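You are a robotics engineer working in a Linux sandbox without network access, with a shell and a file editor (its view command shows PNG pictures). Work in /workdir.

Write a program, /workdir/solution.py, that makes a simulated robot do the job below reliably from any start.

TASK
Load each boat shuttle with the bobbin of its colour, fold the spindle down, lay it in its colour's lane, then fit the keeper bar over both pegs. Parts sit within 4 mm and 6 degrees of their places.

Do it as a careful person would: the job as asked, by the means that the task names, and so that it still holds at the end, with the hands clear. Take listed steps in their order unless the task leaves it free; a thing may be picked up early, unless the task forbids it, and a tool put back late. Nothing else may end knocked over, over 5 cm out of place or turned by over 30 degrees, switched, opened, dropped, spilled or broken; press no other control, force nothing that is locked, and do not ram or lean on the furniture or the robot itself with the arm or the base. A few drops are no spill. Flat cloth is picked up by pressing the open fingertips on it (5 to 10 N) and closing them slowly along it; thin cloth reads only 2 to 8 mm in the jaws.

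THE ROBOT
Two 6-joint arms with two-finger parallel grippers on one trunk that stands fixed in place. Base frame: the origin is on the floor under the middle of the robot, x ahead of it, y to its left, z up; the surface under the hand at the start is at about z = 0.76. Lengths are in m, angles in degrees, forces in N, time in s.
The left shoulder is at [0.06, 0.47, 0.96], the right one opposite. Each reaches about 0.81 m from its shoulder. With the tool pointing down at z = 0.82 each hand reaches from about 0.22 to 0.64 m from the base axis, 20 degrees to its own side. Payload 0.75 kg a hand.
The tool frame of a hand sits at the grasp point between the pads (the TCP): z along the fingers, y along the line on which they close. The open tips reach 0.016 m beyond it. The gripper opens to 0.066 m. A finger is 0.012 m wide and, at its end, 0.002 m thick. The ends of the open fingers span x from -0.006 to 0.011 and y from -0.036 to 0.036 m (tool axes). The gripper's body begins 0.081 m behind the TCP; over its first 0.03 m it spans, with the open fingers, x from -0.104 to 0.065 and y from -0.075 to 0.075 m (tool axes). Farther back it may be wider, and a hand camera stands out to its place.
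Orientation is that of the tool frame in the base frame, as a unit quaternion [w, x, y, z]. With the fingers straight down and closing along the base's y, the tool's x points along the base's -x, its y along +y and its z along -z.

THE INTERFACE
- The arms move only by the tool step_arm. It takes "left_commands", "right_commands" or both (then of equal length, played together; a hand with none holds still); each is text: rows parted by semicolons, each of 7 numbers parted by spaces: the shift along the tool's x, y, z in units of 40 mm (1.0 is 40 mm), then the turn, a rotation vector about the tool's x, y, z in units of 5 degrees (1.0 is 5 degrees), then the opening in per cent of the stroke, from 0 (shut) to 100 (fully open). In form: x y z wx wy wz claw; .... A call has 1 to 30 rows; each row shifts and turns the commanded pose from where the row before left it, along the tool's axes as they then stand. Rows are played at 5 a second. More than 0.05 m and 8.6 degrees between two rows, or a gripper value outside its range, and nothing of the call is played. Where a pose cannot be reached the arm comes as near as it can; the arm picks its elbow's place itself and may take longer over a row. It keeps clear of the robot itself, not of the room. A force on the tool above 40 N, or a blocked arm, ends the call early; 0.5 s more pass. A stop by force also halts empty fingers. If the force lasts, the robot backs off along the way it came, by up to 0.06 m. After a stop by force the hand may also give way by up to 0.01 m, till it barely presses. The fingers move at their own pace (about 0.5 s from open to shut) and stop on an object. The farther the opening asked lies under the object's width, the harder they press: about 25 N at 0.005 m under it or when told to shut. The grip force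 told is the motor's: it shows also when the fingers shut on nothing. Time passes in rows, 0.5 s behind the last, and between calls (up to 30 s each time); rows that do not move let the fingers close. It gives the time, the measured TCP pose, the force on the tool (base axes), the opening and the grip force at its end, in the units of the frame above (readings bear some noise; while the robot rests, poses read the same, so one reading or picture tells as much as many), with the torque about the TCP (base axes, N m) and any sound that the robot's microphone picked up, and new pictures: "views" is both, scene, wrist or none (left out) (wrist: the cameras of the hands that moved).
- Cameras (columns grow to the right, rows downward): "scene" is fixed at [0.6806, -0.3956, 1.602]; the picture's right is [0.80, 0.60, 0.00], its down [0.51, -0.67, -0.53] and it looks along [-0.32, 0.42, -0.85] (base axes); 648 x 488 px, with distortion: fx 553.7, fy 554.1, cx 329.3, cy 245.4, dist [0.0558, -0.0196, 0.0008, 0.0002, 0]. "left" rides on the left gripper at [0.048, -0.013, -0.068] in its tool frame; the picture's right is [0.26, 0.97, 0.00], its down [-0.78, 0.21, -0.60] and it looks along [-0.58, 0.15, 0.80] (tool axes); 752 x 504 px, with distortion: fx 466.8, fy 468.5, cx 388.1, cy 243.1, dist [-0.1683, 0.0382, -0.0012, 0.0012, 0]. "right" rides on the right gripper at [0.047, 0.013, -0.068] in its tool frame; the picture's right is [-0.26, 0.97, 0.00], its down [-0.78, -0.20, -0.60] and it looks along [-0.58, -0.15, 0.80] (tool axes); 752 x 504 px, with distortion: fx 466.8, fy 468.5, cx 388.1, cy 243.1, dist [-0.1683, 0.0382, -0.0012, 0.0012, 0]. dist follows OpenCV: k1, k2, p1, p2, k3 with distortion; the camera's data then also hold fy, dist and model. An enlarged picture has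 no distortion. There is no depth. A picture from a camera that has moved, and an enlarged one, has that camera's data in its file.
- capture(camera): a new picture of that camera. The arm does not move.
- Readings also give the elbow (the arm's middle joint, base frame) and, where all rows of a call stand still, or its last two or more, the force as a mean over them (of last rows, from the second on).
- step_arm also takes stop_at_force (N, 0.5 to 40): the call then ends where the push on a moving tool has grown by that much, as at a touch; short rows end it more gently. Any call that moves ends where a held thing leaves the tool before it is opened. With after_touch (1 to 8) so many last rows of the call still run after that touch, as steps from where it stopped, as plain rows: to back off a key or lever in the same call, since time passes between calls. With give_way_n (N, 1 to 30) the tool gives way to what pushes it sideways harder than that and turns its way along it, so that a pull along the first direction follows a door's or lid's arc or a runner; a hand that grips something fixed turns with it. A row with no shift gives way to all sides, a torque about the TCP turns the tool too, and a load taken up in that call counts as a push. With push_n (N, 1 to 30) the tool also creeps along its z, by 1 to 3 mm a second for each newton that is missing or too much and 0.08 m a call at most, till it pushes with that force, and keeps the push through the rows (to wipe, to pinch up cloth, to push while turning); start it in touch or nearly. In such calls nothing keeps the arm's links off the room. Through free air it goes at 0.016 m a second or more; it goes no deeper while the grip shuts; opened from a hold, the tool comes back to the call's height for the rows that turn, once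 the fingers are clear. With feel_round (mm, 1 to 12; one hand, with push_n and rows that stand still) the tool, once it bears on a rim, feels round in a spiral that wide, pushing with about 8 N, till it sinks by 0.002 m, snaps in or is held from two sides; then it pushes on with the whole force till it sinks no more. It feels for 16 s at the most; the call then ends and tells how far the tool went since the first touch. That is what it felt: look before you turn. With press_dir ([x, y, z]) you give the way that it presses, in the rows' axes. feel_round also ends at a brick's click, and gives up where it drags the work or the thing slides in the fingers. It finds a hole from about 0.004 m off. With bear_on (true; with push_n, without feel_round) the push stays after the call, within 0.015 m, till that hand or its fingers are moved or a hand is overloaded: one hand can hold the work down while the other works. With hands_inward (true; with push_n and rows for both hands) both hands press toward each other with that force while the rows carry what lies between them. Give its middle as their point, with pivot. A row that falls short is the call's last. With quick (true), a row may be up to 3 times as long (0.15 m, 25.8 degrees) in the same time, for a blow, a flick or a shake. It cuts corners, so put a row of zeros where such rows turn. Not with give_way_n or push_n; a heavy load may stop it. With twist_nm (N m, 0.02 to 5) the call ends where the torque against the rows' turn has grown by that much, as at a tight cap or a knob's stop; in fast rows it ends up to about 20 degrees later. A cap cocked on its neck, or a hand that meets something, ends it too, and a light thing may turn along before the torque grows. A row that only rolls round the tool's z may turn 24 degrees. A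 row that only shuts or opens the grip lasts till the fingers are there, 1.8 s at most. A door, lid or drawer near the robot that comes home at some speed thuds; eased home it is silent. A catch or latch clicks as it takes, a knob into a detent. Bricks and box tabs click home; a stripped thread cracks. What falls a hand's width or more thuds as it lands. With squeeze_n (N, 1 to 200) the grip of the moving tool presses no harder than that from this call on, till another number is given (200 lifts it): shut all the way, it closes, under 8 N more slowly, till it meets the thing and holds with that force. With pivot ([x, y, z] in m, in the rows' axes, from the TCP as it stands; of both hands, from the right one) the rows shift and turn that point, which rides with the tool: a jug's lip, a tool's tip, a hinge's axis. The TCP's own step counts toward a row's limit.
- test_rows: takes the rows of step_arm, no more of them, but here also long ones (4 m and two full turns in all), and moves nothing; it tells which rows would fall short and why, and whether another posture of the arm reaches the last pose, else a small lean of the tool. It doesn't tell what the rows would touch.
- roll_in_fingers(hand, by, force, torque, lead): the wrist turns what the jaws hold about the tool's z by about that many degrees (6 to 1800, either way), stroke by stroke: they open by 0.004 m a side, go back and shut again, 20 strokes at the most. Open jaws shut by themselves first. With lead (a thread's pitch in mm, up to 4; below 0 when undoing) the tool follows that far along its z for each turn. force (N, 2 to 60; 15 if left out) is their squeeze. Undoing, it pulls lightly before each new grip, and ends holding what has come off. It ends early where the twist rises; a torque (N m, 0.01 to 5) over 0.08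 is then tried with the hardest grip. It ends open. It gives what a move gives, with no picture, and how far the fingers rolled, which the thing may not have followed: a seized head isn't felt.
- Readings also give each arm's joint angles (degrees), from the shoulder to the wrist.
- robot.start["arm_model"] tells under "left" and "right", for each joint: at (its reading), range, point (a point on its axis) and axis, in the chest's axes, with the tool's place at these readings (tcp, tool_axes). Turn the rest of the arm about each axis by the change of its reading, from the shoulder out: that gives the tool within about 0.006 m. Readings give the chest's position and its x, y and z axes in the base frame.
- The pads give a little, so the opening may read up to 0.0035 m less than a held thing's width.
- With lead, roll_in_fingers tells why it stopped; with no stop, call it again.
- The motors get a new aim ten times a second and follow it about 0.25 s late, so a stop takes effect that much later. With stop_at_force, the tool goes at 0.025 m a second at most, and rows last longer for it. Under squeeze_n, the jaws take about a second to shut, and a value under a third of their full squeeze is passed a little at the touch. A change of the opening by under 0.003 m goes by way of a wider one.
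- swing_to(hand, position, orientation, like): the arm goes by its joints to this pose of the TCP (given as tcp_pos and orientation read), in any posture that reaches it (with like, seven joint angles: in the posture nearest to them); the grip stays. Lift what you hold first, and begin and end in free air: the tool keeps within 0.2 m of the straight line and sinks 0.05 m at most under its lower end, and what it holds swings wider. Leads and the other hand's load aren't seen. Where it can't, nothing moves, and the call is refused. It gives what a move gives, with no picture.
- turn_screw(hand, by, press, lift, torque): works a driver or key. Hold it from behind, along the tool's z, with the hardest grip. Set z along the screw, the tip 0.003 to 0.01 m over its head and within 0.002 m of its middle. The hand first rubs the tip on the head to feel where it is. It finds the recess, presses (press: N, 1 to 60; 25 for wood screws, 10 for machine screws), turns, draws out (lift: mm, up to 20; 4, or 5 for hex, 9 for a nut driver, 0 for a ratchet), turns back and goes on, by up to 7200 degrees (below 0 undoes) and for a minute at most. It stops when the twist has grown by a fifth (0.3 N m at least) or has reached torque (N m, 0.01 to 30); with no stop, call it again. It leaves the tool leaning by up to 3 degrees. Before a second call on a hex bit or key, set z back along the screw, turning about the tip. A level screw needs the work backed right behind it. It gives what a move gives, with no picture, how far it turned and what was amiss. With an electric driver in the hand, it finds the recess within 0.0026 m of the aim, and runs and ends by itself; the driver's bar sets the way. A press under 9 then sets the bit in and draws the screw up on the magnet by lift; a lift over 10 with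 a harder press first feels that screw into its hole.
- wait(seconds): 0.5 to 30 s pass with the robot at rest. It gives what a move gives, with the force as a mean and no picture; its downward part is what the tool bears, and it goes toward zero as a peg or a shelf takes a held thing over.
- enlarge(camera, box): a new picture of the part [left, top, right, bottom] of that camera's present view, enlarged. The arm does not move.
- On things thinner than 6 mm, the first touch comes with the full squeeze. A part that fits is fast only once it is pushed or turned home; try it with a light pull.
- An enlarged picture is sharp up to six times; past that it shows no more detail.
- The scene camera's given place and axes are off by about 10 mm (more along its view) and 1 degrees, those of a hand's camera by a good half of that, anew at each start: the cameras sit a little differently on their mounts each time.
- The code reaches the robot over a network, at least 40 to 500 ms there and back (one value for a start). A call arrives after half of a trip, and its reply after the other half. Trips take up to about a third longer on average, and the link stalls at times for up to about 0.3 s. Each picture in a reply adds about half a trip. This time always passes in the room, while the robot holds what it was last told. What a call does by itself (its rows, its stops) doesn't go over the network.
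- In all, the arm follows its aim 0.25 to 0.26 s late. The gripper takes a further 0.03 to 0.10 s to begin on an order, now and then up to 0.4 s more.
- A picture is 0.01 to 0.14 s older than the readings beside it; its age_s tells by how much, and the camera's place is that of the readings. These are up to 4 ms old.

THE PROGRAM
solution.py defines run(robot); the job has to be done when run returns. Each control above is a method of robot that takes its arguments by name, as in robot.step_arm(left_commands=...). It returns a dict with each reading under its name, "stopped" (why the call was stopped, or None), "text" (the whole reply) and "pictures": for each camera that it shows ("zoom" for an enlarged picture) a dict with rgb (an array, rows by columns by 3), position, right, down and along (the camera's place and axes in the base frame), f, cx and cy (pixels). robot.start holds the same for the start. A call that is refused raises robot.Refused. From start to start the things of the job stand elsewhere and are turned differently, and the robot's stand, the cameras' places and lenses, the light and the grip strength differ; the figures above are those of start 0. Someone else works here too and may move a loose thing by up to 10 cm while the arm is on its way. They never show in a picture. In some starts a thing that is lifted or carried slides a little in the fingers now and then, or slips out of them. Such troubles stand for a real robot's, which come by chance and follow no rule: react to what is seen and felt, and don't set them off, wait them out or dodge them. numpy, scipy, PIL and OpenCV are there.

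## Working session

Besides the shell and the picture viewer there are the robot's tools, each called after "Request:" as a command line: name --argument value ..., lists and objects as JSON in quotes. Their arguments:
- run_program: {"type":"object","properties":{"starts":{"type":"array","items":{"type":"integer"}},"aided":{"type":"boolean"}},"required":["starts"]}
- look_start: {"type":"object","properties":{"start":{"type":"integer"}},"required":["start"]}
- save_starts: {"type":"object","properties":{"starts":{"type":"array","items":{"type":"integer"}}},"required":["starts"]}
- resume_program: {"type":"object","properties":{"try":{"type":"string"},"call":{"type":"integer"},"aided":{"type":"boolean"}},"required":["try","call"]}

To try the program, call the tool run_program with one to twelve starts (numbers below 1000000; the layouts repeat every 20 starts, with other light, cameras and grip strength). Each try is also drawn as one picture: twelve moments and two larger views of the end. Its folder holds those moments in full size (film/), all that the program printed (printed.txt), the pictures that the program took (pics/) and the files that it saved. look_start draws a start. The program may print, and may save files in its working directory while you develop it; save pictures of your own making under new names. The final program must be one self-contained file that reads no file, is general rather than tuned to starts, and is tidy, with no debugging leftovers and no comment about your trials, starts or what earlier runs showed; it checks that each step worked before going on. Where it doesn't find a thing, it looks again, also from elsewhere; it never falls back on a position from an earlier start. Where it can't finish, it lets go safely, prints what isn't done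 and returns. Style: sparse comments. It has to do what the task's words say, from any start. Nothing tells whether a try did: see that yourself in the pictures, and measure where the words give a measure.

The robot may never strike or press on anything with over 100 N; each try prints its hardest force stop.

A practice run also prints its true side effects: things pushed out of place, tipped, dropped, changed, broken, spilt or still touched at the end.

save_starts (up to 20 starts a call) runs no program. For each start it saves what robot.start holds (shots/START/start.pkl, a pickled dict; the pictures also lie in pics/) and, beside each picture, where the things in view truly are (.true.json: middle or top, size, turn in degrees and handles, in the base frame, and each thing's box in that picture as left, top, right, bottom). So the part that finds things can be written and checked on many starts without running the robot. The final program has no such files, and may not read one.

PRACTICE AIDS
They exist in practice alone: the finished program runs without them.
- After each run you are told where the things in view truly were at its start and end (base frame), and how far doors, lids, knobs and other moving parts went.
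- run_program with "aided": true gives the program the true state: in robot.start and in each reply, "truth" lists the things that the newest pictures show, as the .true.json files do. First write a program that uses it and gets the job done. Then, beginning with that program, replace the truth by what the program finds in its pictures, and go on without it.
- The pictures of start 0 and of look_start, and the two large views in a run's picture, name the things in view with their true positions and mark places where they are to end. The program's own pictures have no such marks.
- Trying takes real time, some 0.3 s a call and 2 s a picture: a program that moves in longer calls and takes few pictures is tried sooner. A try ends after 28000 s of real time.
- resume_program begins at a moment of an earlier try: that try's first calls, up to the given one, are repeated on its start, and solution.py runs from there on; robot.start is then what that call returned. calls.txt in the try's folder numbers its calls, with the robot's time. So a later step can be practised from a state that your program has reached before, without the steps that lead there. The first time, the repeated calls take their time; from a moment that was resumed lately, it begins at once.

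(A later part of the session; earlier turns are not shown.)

View /workdir/v/a.png

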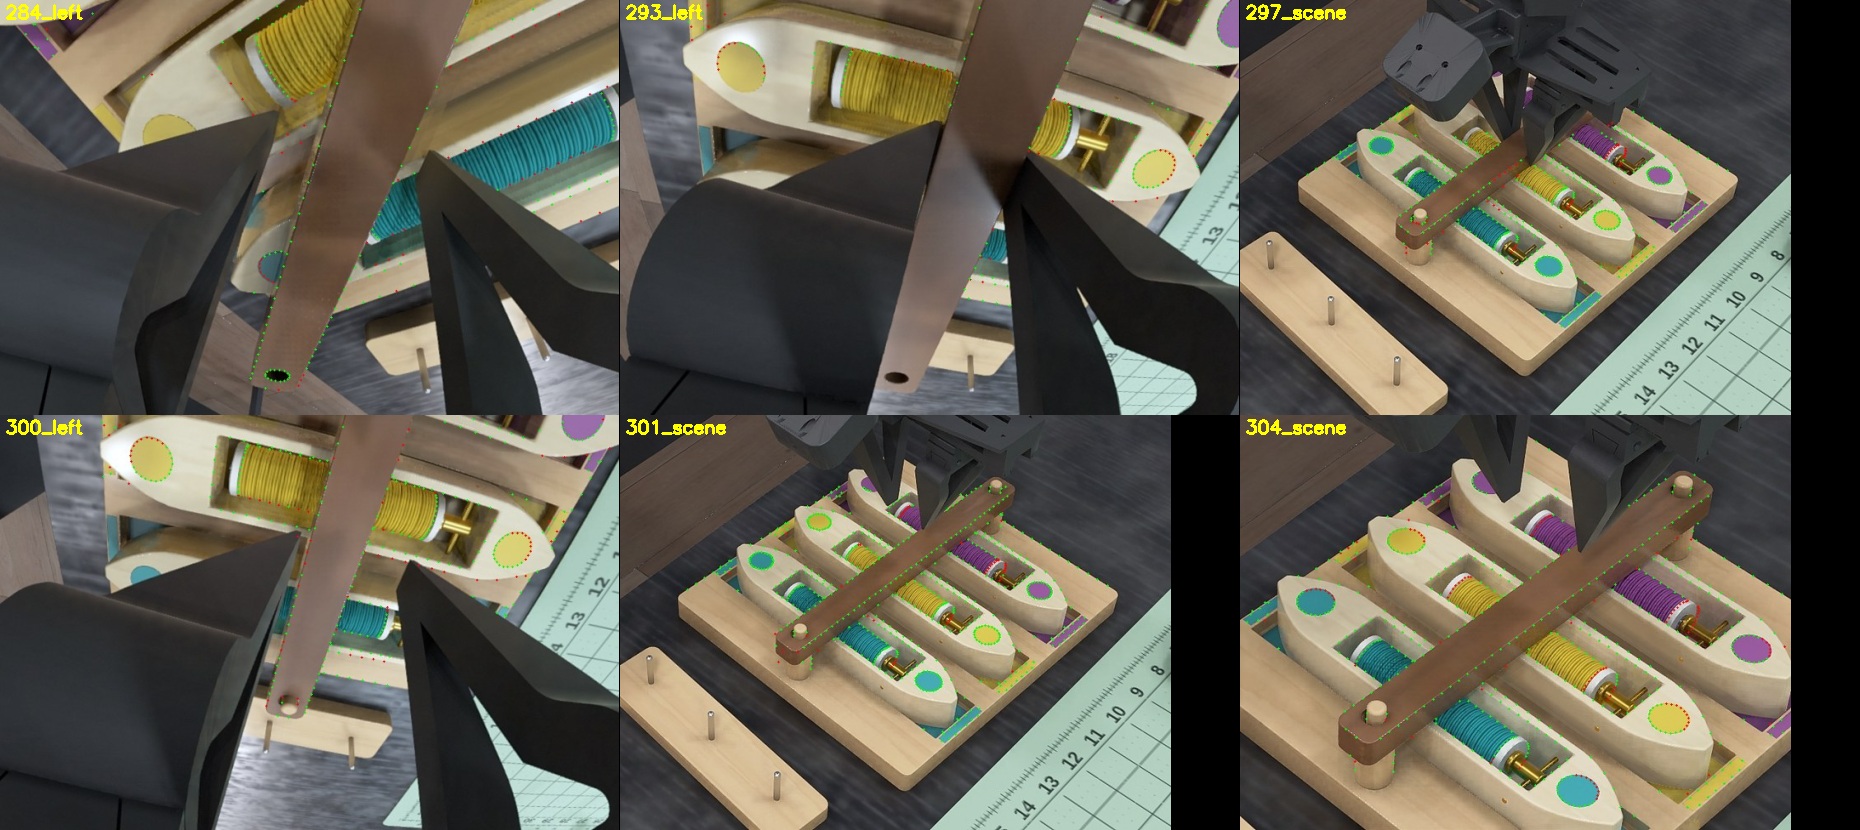

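```bash
cd /workdir && wc -l dev/p*.py && cat mk.sh && cat dev/ed.py
```

```text
  184 dev/p1_base.py
  361 dev/p2_parts.py
  184 dev/p3_view.py
  269 dev/p4_arm.py
  185 dev/p5_world.py
   52 dev/p6_plan.py
  306 dev/p7_job.py
  228 dev/p8_steps.py
   15 dev/plot.py
 1784 total
#!/bin/sh
# mk.sh [final]
cd /workdir
if [ "$1" = final ]; then cat dev/p[0-9]_*.py | grep -v '^ *note(' > solution.py; else cat dev/p[0-9]_*.py dev/dbg.py $1 > solution.py; fi
python3 -m py_compile solution.py && wc -l solution.py
def sub(f,a,b,n=1):
    f='/workdir/dev/'+{1:'p1_base',2:'p2_parts',3:'p3_view',4:'p4_arm',5:'p5_world',6:'p6_plan',7:'p7_job'}.get(f,f)+'.py'
    s=open(f).read(); assert s.count(a)>=1,(f,a); assert n==0 or s.count(a)==1,('multiple',a); open(f,'w').write(s.replace(a,b))
def between(f,a,b,new):
    f='/workdir/dev/'+{1:'p1_base',2:'p2_parts',3:'p3_view',4:'p4_arm',5:'p5_world',6:'p6_plan',7:'p7_job'}.get(f,f)+'.py'
    s=open(f).read(); assert s.count(a)==1,(s.count(a),a); i=s.index(a); j=s.index(b,i+1) if b else len(s); open(f,'w').write(s[:i]+new+s[j:])
```

```bash
cd /workdir && cat dev/p1*.py dev/p2*.py
```

```text
"""Loads three boat shuttles, lays them in their lanes and fits the keeper bar.

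One Kalman filter holds the calibration of arms and cameras and the pose of every
part. It is fed by fitting the parts' edges to the pictures.
"""
import itertools
from collections import Counter
from contextlib import suppress

import cv2
import numpy as np
from scipy.linalg import block_diag
from scipy.ndimage import gaussian_filter1d
from scipy.spatial import ConvexHull
from scipy.spatial.transform import Rotation

MM = 1e-3
DEG = np.pi / 180
TABLE = 0.76
TRIES = 6
X, Y, Z = np.eye(3)
DICE = np.random.default_rng(0)


class Setback(Exception):
    """A step did not work."""


# ---------------------------------------------------------------- geometry

def turn(vector):
    return cv2.Rodrigues(np.asarray(vector, float))[0]


def turn_vector(rotation):
    return Rotation.from_matrix(rotation).as_rotvec()


def frame(position=(0, 0, 0), rotation=np.eye(3)):
    pose = np.eye(4)
    pose[:3, :3], pose[:3, 3] = rotation, position
    return pose


def shift(x=0.0, y=0.0, z=0.0):
    return frame(np.array([x, y, z]) * MM)


def spin(vector):
    return frame(rotation=turn(vector))


def twists(sixes):
    """Poses reached by screw motions, each given as shift and turn."""
    shifts, turns = sixes[:, :3], sixes[:, 3:]
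    angles = length(turns)[:, None] + 1e-4
    swept = np.cross(turns, shifts)
    poses = np.tile(np.eye(4), (len(sixes), 1, 1))
    poses[:, :3, :3] = Rotation.from_rotvec(turns).as_matrix()
    poses[:, :3, 3] = (shifts + swept * (1 - np.cos(angles)) / angles ** 2
                       + np.cross(turns, swept) * (angles - np.sin(angles)) / angles ** 3)
    return poses


def twist(six):
    return twists(six[None])[0]


def untwist(pose):
    turns = turn_vector(pose[:3, :3])
    swept = np.cross(turns, pose[:3, 3])
    return np.r_[pose[:3, 3] - swept / 2 + np.cross(turns, swept) / 12, turns]


def inverse(pose):
    return frame(-pose[:3, :3].T @ pose[:3, 3], pose[:3, :3].T)


def adjoint(pose):
    rotation = pose[:3, :3]
    return np.block([[rotation, np.cross(pose[:3, 3], rotation.T).T], [np.zeros((3, 3)), rotation]])


def carry(pose, points):
    return np.asarray(points) @ pose[:3, :3].T + pose[:3, 3]


def gap(goal, pose):
    """Shift and turn, in the base axes, that lead from pose to goal."""
    return np.r_[goal[:3, 3] - pose[:3, 3], turn_vector(goal[:3, :3] @ pose[:3, :3].T)]


def raised(pose, height):
    return shift(z=height) @ pose


def length(vectors):
    return np.linalg.norm(vectors, axis=-1)


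def unit(vectors):
    return vectors / (length(vectors)[..., None] + 1e-12)


def heading(vector):
    return np.arctan2(vector[1], vector[0])


def pointing(azimuth, tilt=0.0):
    """Tool axes for fingers that point down and lean by tilt towards the azimuth."""
    return spin(Z * azimuth) @ spin(-Y * tilt) @ spin(Y * np.pi)


def doubt(shifts, turns):
    """Covariance of a pose from its spreads in mm and degrees."""
    return np.diag(np.r_[np.ones(3) * shifts * MM, np.ones(3) * turns * DEG] ** 2)


def seen_from(pose, spread):
    """The covariance of a frame, for another that rides on it at pose."""
    return adjoint(inverse(pose)) @ spread @ adjoint(inverse(pose)).T


def ramp(values, zero, one):
    return np.clip((values - zero) / (one - zero), 0, 1)


# ---------------------------------------------------------------- convex solids of eight corners

FACES = [(0, 1, 2), (4, 5, 6), (0, 1, 4), (2, 3, 6), (0, 2, 4), (1, 3, 5)]
NOTHING = np.zeros((0, 8, 3))


def wedge(low, high):
    """Solid between two level rectangles, each (x0, x1, y0, y1, z) in mm."""
    return np.array([(end[i], end[2 + j], end[4]) for i in (0, 1) for j in (0, 1) for end in (low, high)]) * MM


def block(x0, x1, y0, y1, z0, z1):
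    return wedge((x0, x1, y0, y1, z0), (x0, x1, y0, y1, z1))


def taper(x0, half0, x1, half1, height):
    return np.array([(x, side * half, z) for x, half in ((x0, half0), (x1, half1)) for side in (-1, 1) for z in (0, height)]) * MM


def post(x, radius, z0, z1):
    return block(x - radius, x + radius, -radius, radius, z0, z1)


def planes(solids):
    a, b, c = np.moveaxis(solids[:, FACES], 2, 0)
    normals = unit(np.cross(b - a, c - a))
    normals *= np.sign(np.sum((a - solids.mean(1, keepdims=True)) * normals, -1, keepdims=True))
    return normals, np.sum(normals * a, -1)


def skin(solids, step=9 * MM):
    """Points all over the surfaces of the solids."""
    points = []
    for solid in solids:
        marks = [np.linspace(0, 1, int(length(solid[k] - solid[0]) / step) + 2) for k in (4, 2, 1)]
        grid = np.array(list(itertools.product(*marks)))
        grid = grid[((grid == 0) | (grid == 1)).any(1)]
        shares = [np.where(corner, grid, 1 - grid).prod(1) for corner in itertools.product((0, 1), repeat=3)]
        points.append(np.transpose(shares) @ solid)
    return np.concatenate(points)


def room(points, solids):
    """Least distance of the points from the solids; below zero if one is inside."""
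    normals, offsets = planes(solids)
    heights = (points @ normals.reshape(-1, 3).T - offsets.ravel()).reshape(len(points), len(solids), 6)
    return heights.max(2).min(initial=1.0)


def hidden(eye, points, solids):
    normals, offsets = planes(solids)
    rays = points - eye
    rates = (rays @ normals.reshape(-1, 3).T).reshape(len(points), len(solids), 6) + 1e-12
    meets = (offsets - normals @ eye) / rates
    enters = np.where(rates < 0, meets, 0).max(2)
    leaves = np.minimum(np.where(rates > 0, meets, 1).min(2), 1 - MM / length(rays)[:, None])
    return (enters < leaves).any(1)


# ---------------------------------------------------------------- the filter

class Belief:
    """Joint covariance of all estimated frames."""

    def __init__(self):
        self.nodes = []
        self.covariance = np.zeros((0, 0))

    def enrol(self, node, spread):
        self.nodes.append(node)
        self.covariance = block_diag(self.covariance, spread)
        return slice(len(self.covariance) - 6, len(self.covariance))

    def relation(self, node, origin):
        """Pose of node seen from origin, and its change (in node's axes) with the state."""
        if origin is None:
            return node.pose, adjoint(inverse(node.pose)) @ node.sway()
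        return inverse(origin.pose) @ node.pose, adjoint(inverse(node.pose)) @ (node.sway() - origin.sway())

    def spread(self, node, origin):
        change = self.relation(node, origin)[1]
        return change @ self.covariance @ change.T

    def surprise(self, node, origin, seen, weight):
        expected, change = self.relation(node, origin)
        rows, miss = weight @ change, weight @ untwist(inverse(expected) @ seen)
        return miss @ np.linalg.solve(rows @ self.covariance @ rows.T + np.eye(6), miss)

    def observe(self, node, origin, seen, weight):
        """Iterated update with a measured pose; weight is the root of its information."""
        total = np.zeros(len(self.covariance))
        for _ in range(3):
            expected, change = self.relation(node, origin)
            rows, miss = weight @ change, weight @ untwist(inverse(expected) @ seen)
            gain = np.linalg.solve(rows @ self.covariance @ rows.T + np.eye(6), rows @ self.covariance).T
            step = gain @ (miss + rows @ total) - total
            total += step
            for other in self.nodes:
                other.correct(step[other.slot])
        kept = np.eye(len(total)) - gain @ rows
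        self.covariance = kept @ self.covariance @ kept.T + gain @ gain.T + np.diag((0.04 * total) ** 2)


class Node:
    """A frame whose place on its parent is estimated."""

    def __init__(self, belief, spread, parent=None, local=np.eye(4)):
        self.belief, self.parent, self.local = belief, parent, local
        self.slot = belief.enrol(self, spread)

    @property
    def pose(self):
        return self.local if self.parent is None else self.parent.pose @ self.local

    def sway(self):
        """Twist of this frame, in the base axes, per unit of each state."""
        change = np.zeros((6, len(self.belief.covariance))) if self.parent is None else self.parent.sway()
        change[:, self.slot] += self.own_sway()
        return change

    def own_sway(self):
        return adjoint(self.pose)

    def correct(self, error):
        self.local = self.local @ twist(error)

    def loosen(self, spread):
        self.belief.covariance[self.slot, self.slot] += spread

    def reset(self, parent, local, spread):
        self.parent, self.local = parent, local
        self.belief.covariance[self.slot] = self.belief.covariance[:, self.slot] = 0
        self.loosen(spread)

    def attach(self, parent, spread):
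        """From now on the frame rides on parent."""
        mapping = np.eye(len(self.belief.covariance))
        self.local, mapping[self.slot] = self.belief.relation(self, parent)
        self.belief.covariance = mapping @ self.belief.covariance @ mapping.T
        self.parent = parent
        self.loosen(spread)

    def rides_on(self, node):
        return self is node or self.parent is not None and self.parent.rides_on(node)


# ---------------------------------------------------------------- the parts, in mm from the bottom centre

COLOURS = ("yellow", "teal", "purple")
HALF_TURNS = (np.eye(4), spin(Z * np.pi))
CONTRASTS = {"teal": (-1, .5, .5), "purple": (.4, -1, .6), "yellow": (.3, .7, -1),
             "dark": (-.33, -.34, -.33), "white": (.1, .1, .8), "any": (0, 0, 0)}


def ring(x, z, radius, count=24):
    angles = np.arange(count) * 2 * np.pi / count
    normals = np.c_[np.cos(angles), np.sin(angles), np.zeros(count)]
    return np.array([x, 0, z]) + radius * normals, normals, np.cross(Z, normals)


def border(centre, half_x, half_y, step=5, corner=2):
    points, normals = [], []
    for normal, distance, half in ((X, half_x, half_y), (-X, half_x, half_y), (Y, half_y, half_x), (-Y, half_y, half_x)):
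        count = max(1, round(2 * (half - corner) / step))
        places = ((np.arange(count) + 0.5) / count * 2 - 1) * (half - corner)
        points.append(centre + normal * distance + np.outer(places, np.cross(Z, normal)))
        normals.append(np.tile(normal, (count, 1)))
    normals = np.concatenate(normals)
    return np.concatenate(points), normals, np.cross(Z, normals)


def flanks(x, radius, z0, z1, count, eye):
    """Outline of an upright rod as seen from the eye."""
    towards = (eye - X * x) * (1, 1, 0)
    share = min(radius / length(towards), 0.99)
    sides = [side * np.cross(Z, unit(towards)) * np.sqrt(1 - share ** 2) + unit(towards) * share for side in (1, -1)]
    normals = np.repeat(sides, count, 0)
    heights = np.tile(np.linspace(z0, z1, count), 2)
    return X * x + np.outer(heights, Z) + radius * normals, normals, np.tile(Z, (2 * count, 1))


def facing(edge, eye):
    return np.sum(unit(eye - edge[0]) * edge[1], 1)


def lattice(xs, ys, zs):
    return np.array(list(itertools.product(xs, ys, zs)), float)


def pinch(x, depth, azimuth, tilt):
    """Grasp whose fingertips reach down to the given height on the part's middle line."""
    return shift(x, 0, depth + 6 * abs(np.sin(tilt * DEG))) @ pointing(azimuth * DEG, tilt * DEG) @ shift(z=-16)


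class Part(Node):
    """edges(eye) yields (edge, what is stronger inside it, which of its points show);
    probes() yields (points, tint, weight), where a weight below zero asks for another tint;
    grasps() yields (penalty, tool pose); play is the covariance of a move that goes unnoticed.
    lying is its pose over a spot on the table, and rests are those in which it may be found."""
    lying = np.eye(4)
    rests = flips = (np.eye(4),)
    quarter, quarters = 0, (0,)
    round = False
    free_play = doubt((6, 6, 2), (2, 1, 4))

    def __init__(self, belief, colour=None):
        super().__init__(belief, doubt(0, 0))
        self.colour, self.placed, self.missed = colour, False, False
        self.name = f"{colour or ''} {type(self).__name__.lower()}".strip()
        self.skin = skin(self.solids)
        self.play = self.free_play

    @property
    def edge_count(self):
        eye = np.array([99, 200, 600]) @ self.lying[:3, :3]
        return sum(np.broadcast_to(shown, len(edge[0])).sum() for edge, _, shown in self.edges(eye))

    @property
    def found(self):
        return self.placed and getattr(self.parent, "found", True)

    def lookalikes(self):
        """Moves that change the picture too little for the tints to tell."""
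        return []

    def without_spin(self, pose, like):
        """A round part has no turn about its axis, so that is taken from like."""
        if not self.round:
            return pose
        least = Rotation.align_vectors([pose[:3, 2]], [like[:3, 2]])[0].as_matrix()
        return frame(pose[:3, 3], least @ like[:3, :3])


class Beam(Part):
    """A long part. After a fall it may lie rolled over by some quarter turns."""

    def rolled(self, angle):
        lift = np.abs([np.sin(angle * DEG), np.cos(angle * DEG)]) @ self.section / 2
        return shift(z=lift) @ spin(X * angle * DEG) @ shift(z=-self.section[1] / 2)

    lying = property(lambda self: self.rolled(90 * self.quarter))
    rests = property(lambda self: [raised(self.lying, height) for height in self.levels])
    flips = property(lambda self: [inverse(self.lying) @ half @ self.lying for half in HALF_TURNS])
    width = property(lambda self: self.section[self.quarter % 2])
    height = property(lambda self: self.section[1 - self.quarter % 2])
    opening = property(lambda self: max(self.width + 12, 40))

    def toppling(self):
        """Its pose on an edge, from which it falls a quarter turn back."""
        return self.rolled(90 * self.quarter - min(np.arctan2(self.width, self.height) / DEG + 10, 54))

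    def grasps(self):
        bites = [8] if self.quarter else [self.bite, 8]
        for x, tilt, azimuth, bite in itertools.product((0, -26, 26, -50, 50), (0, -10, 10, -20, 20, -28), (0, 180), bites):
            yield (abs(tilt) / 3 + (x / 12) ** 2 + 15 * bites.index(bite),
                   inverse(self.lying) @ pinch(x, self.height - bite, azimuth, tilt))

    def own(self, points):
        """Points given over the spot that it lies on, in its own frame."""
        return carry(inverse(self.lying), points * MM) / MM

    def probes(self):
        along, top, ends = np.linspace(-0.7, 0.7, 7) * self.half, (self.height,), np.array([-1, 1])
        yield self.own(np.r_[lattice(along, ends * self.width / 4, top), lattice(ends * (self.half - 8), (-2, 2), top)]), self.tint, 1
        yield self.own(np.r_[lattice(along, ends * (self.width / 2 + 9), (self.height - 7,)),
                             lattice(ends * (self.half + 9), (-4, 4), (self.height - 7,))]), self.tint, -1


class Shuttle(Beam):
    solids = np.array([block(-61, 51, 14.5, 18, 0, 26), block(-61, 51, -18, -14.5, 0, 26), block(-70, -61, -18, 18, 0, 26),
                       block(51, 70, -18, 18, 0, 26), block(-61, 51, -14.5, 14.5, 0, 4),
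                       taper(70, 18, 95, 5, 26), taper(-95, 5, -70, 18, 26)])
    half, section, bite, tint = 95, (36, 26), 15, "pale"
    levels, quarters = (0, 15), (0, 1, 2)
    hinge = shift(-52, 0, 16)

    def edges(self, eye):
        deck_shows = unit(eye - 26 * Z)[2] > 0.2
        for x in (-74, 74):
            yield ring(x, 26.4, 8.1), self.colour, deck_shows
        yield border((-5.05, 0, 26), 55.25, 14), "dark", deck_shows
        xs = np.r_[np.arange(2, 55, 6), 66, 75, 83, 91]
        widths = np.r_[np.full(9, 17.9), 17.5, 15.05, 11.3, 6]
        slopes = np.r_[np.zeros(9), .16, .37, .56, .72]
        for end, side, z in itertools.product((1, -1), (1, -1), (26, 0) if self.quarter else (26,)):
            normals = unit(np.c_[end * slopes, np.full(len(xs), side), 0 * xs])
            edge = np.c_[end * xs, side * widths, np.full(len(xs), z)], normals, np.cross(Z, normals)
            front = facing(edge, eye)
            yield edge, "any", (front > 0.03) | ((eye[2] - z) * (z - 13) > 0) if self.quarter else front < -0.03

    def probes(self):
        if self.quarter:
            yield from super().probes()
            return
        for x in (-74, 74):
            yield np.r_[ring(x, 26, 2, 2)[0], ring(x, 26, 5.5, 6)[0]], self.colour, 1
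            yield ring(x, 26, 11, 8)[0], self.colour, -0.7
        yield np.r_[lattice((-88, -63, 57, 88), (0,), (26,)), lattice((-45, -15, 15, 45), (-16, 16), (26,))], "wood", 0.7


class Spindle(Part):
    """Its frame lies in the hinge, with z along the rod."""
    solids = np.array([post(0, 2, 10, 98)])
    free_play = doubt(0.05, (0.05, 12, 0.05))
    tip, collar = 98, 12

    @property
    def angle(self):
        """Degrees from upright; 90 is folded down."""
        return turn_vector(self.local[:3, :3])[1] / DEG

    def seats(self):
        return [shift(z=self.collar) @ spin(Z * azimuth * DEG) for azimuth in range(0, 360, 20)]

    def set_angle(self, angle, spread):
        self.reset(self.parent, Shuttle.hinge @ spin(Y * angle * DEG), doubt(0.05, (0.05, spread, 0.05)))

    def lookalikes(self):
        return [spin(Y * (angle - self.angle) * DEG) for angle in np.arange(0, 91, 2.5)]

    def edges(self, eye):
        yield flanks(0, 1.95, 18, 92, 24, eye), "any", True

    def probes(self):
        return []


class Bobbin(Part):
    solids = np.array([post(0, 10, 0, 84)])
    rests = (shift(z=10), shift(z=10.5) @ spin(Y * np.pi / 2), shift(z=25) @ spin(Y * np.pi / 2))
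    round = True
    free_play = doubt(4, (4, 4, 0))
    reversal = shift(z=84) @ spin(Y * np.pi)
    width, opening = 20, 44

    def grasps(self):
        """Near either end, with the fingers slanting towards the other."""
        for tilt, azimuth, short in itertools.product((20, 30, 40, 50, 60, 70), range(0, 360, 20), (4, 10)):
            grasp = shift(z=62) @ pointing(azimuth * DEG, tilt * DEG) @ shift(z=-short)
            for end in (np.eye(4), self.reversal):
                yield (tilt - 20) / 4 + short - 4, end @ grasp

    def edges(self, eye):
        yield flanks(0, 10.2, 8, 76, 18, eye), self.colour, True
        for end, outwards in ((0, -1), (84, 1)):
            slant = unit(eye - Z * end)[2] * outwards
            rim, neck = ring(0, end - 0.15 * outwards, 10.3, 32), ring(0, end - 3.65 * outwards, 10.2, 32)
            front = facing(rim, eye)
            if slant > 0.15:
                yield rim, "white", front < -0.1
                yield neck, "not " + self.colour, front > 0.15
            else:
                yield neck, self.colour, front > 0.15
            if slant > 0.6:
                yield ring(0, end - 1.55 * outwards, 2.9, 12), "dark", True

    def probes(self):
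        yield lattice((7,), (-6.5, 0, 6.5), (10, 25, 42, 59, 72)), self.colour, 1
        yield lattice((0,), (-14, 14), (10, 25, 42, 59, 74)), self.colour, -0.8
        yield np.r_[lattice((-5, 5), (-5, 5), (84,)), lattice((11,), (-3, 3), (-3,))], self.colour, -1
        yield lattice((-5, 5), (-5, 5), (84,)), "white", 0.8


class Rack(Part):
    lanes = {"purple": -56, "yellow": 0, "teal": 56}
    pegs = (-97, 97)
    free_play = doubt((6, 6, 0.5), (0.3, 0.3, 3))
    floor, shoulder = 10, 39
    margins = lattice((-100, -85, 85, 100), (-90, -50, 50, 90), (17,))
    solids = np.array([block(-110, 110, -104, 104, 0, 16.5)]
                      + [post(x, *size) for x in pegs for size in ((8, 17, 39), (4, 39, 59))])

    def lane_seats(self, colour):
        return [shift(self.lanes[colour], 0, self.floor) @ spin(Z * np.pi / 2) @ half for half in HALF_TURNS]

    def bar_seats(self):
        return [shift(z=self.shoulder) @ half for half in HALF_TURNS]

    def edges(self, eye):
        for colour, x in self.lanes.items():
            for y in (-100.5, 100.5):
                yield border((x, y, 17.3), 18, 2.5), colour, True
            rim = border((x, 0, 17), 19, 96.2, 8, 4)
            yield rim, "dark", facing(rim, eye) < -0.2
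            felt, normals, tangents = border((x, 0, 10.3), 15.9, 93.1, 8, 5)
            covered = np.sum((eye - felt) * normals, 1) * 6.7 / max(eye[2] - 10.3, 1) - 3.1
            yield (felt - normals * np.maximum(covered, 0)[:, None], normals, tangents), colour, True
        outline = border((0, 0, 17), 110, 104, 8, 7)
        yield outline, "any", facing(outline, eye) < -0.03
        for x in self.pegs:
            yield flanks(x, 7.9, 20, 36, 4, eye), "any", True
            yield flanks(x, 3.9, 44, 55, 4, eye), "any", True

    def probes(self):
        laid = [node.colour for node in self.belief.nodes if node.parent is self and isinstance(node, Shuttle)]
        for colour, x in self.lanes.items():
            felt, dots = lattice((x - 9, x + 9), (-85, -40, 0, 40, 85), (12,)), lattice((x - 3, x + 3), (-77, -71, 71, 77), (36,))
            yield dots if colour in laid else felt, colour, 1
            yield lattice((x - 13, x + 13), (-100.5, 100.5), (17,)), colour, 1
            yield np.r_[lattice((x - 23, x + 23), (-80, 80), (17,)), lattice((x,), (-108, 108), (17,))], colour, -1
        yield lattice((-104, -82, -28, 28, 82, 104), (-97, -45, 45, 97), (17,)), "wood", 0.7


class Bar(Beam):
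    solids = np.array([block(-110, 110, -10, 10, 0, 14)])
    half, section, bite, tint = 110, (20, 14), 11, "brown"
    levels, quarters = (0, 18, 36), (0, 1)

    def lookalikes(self):
        return [shift(x) for x in (-6, -3, 3, 6)]

    def edges(self, eye):
        for x in Rack.pegs:
            yield ring(x, 14, 4.9, 16), "any", not (self.quarter or isinstance(self.parent, Rack))
        for z, step, least in ((self.height - 0.2, 5, -1), (0.2, 14, 0.15)):
            points, *directions = border((0, 0, z), 110, self.width / 2, step, 4)
            edge = self.own(points), *(directions @ self.lying[:3, :3])
            yield edge, "any", facing(edge, eye) > least
```

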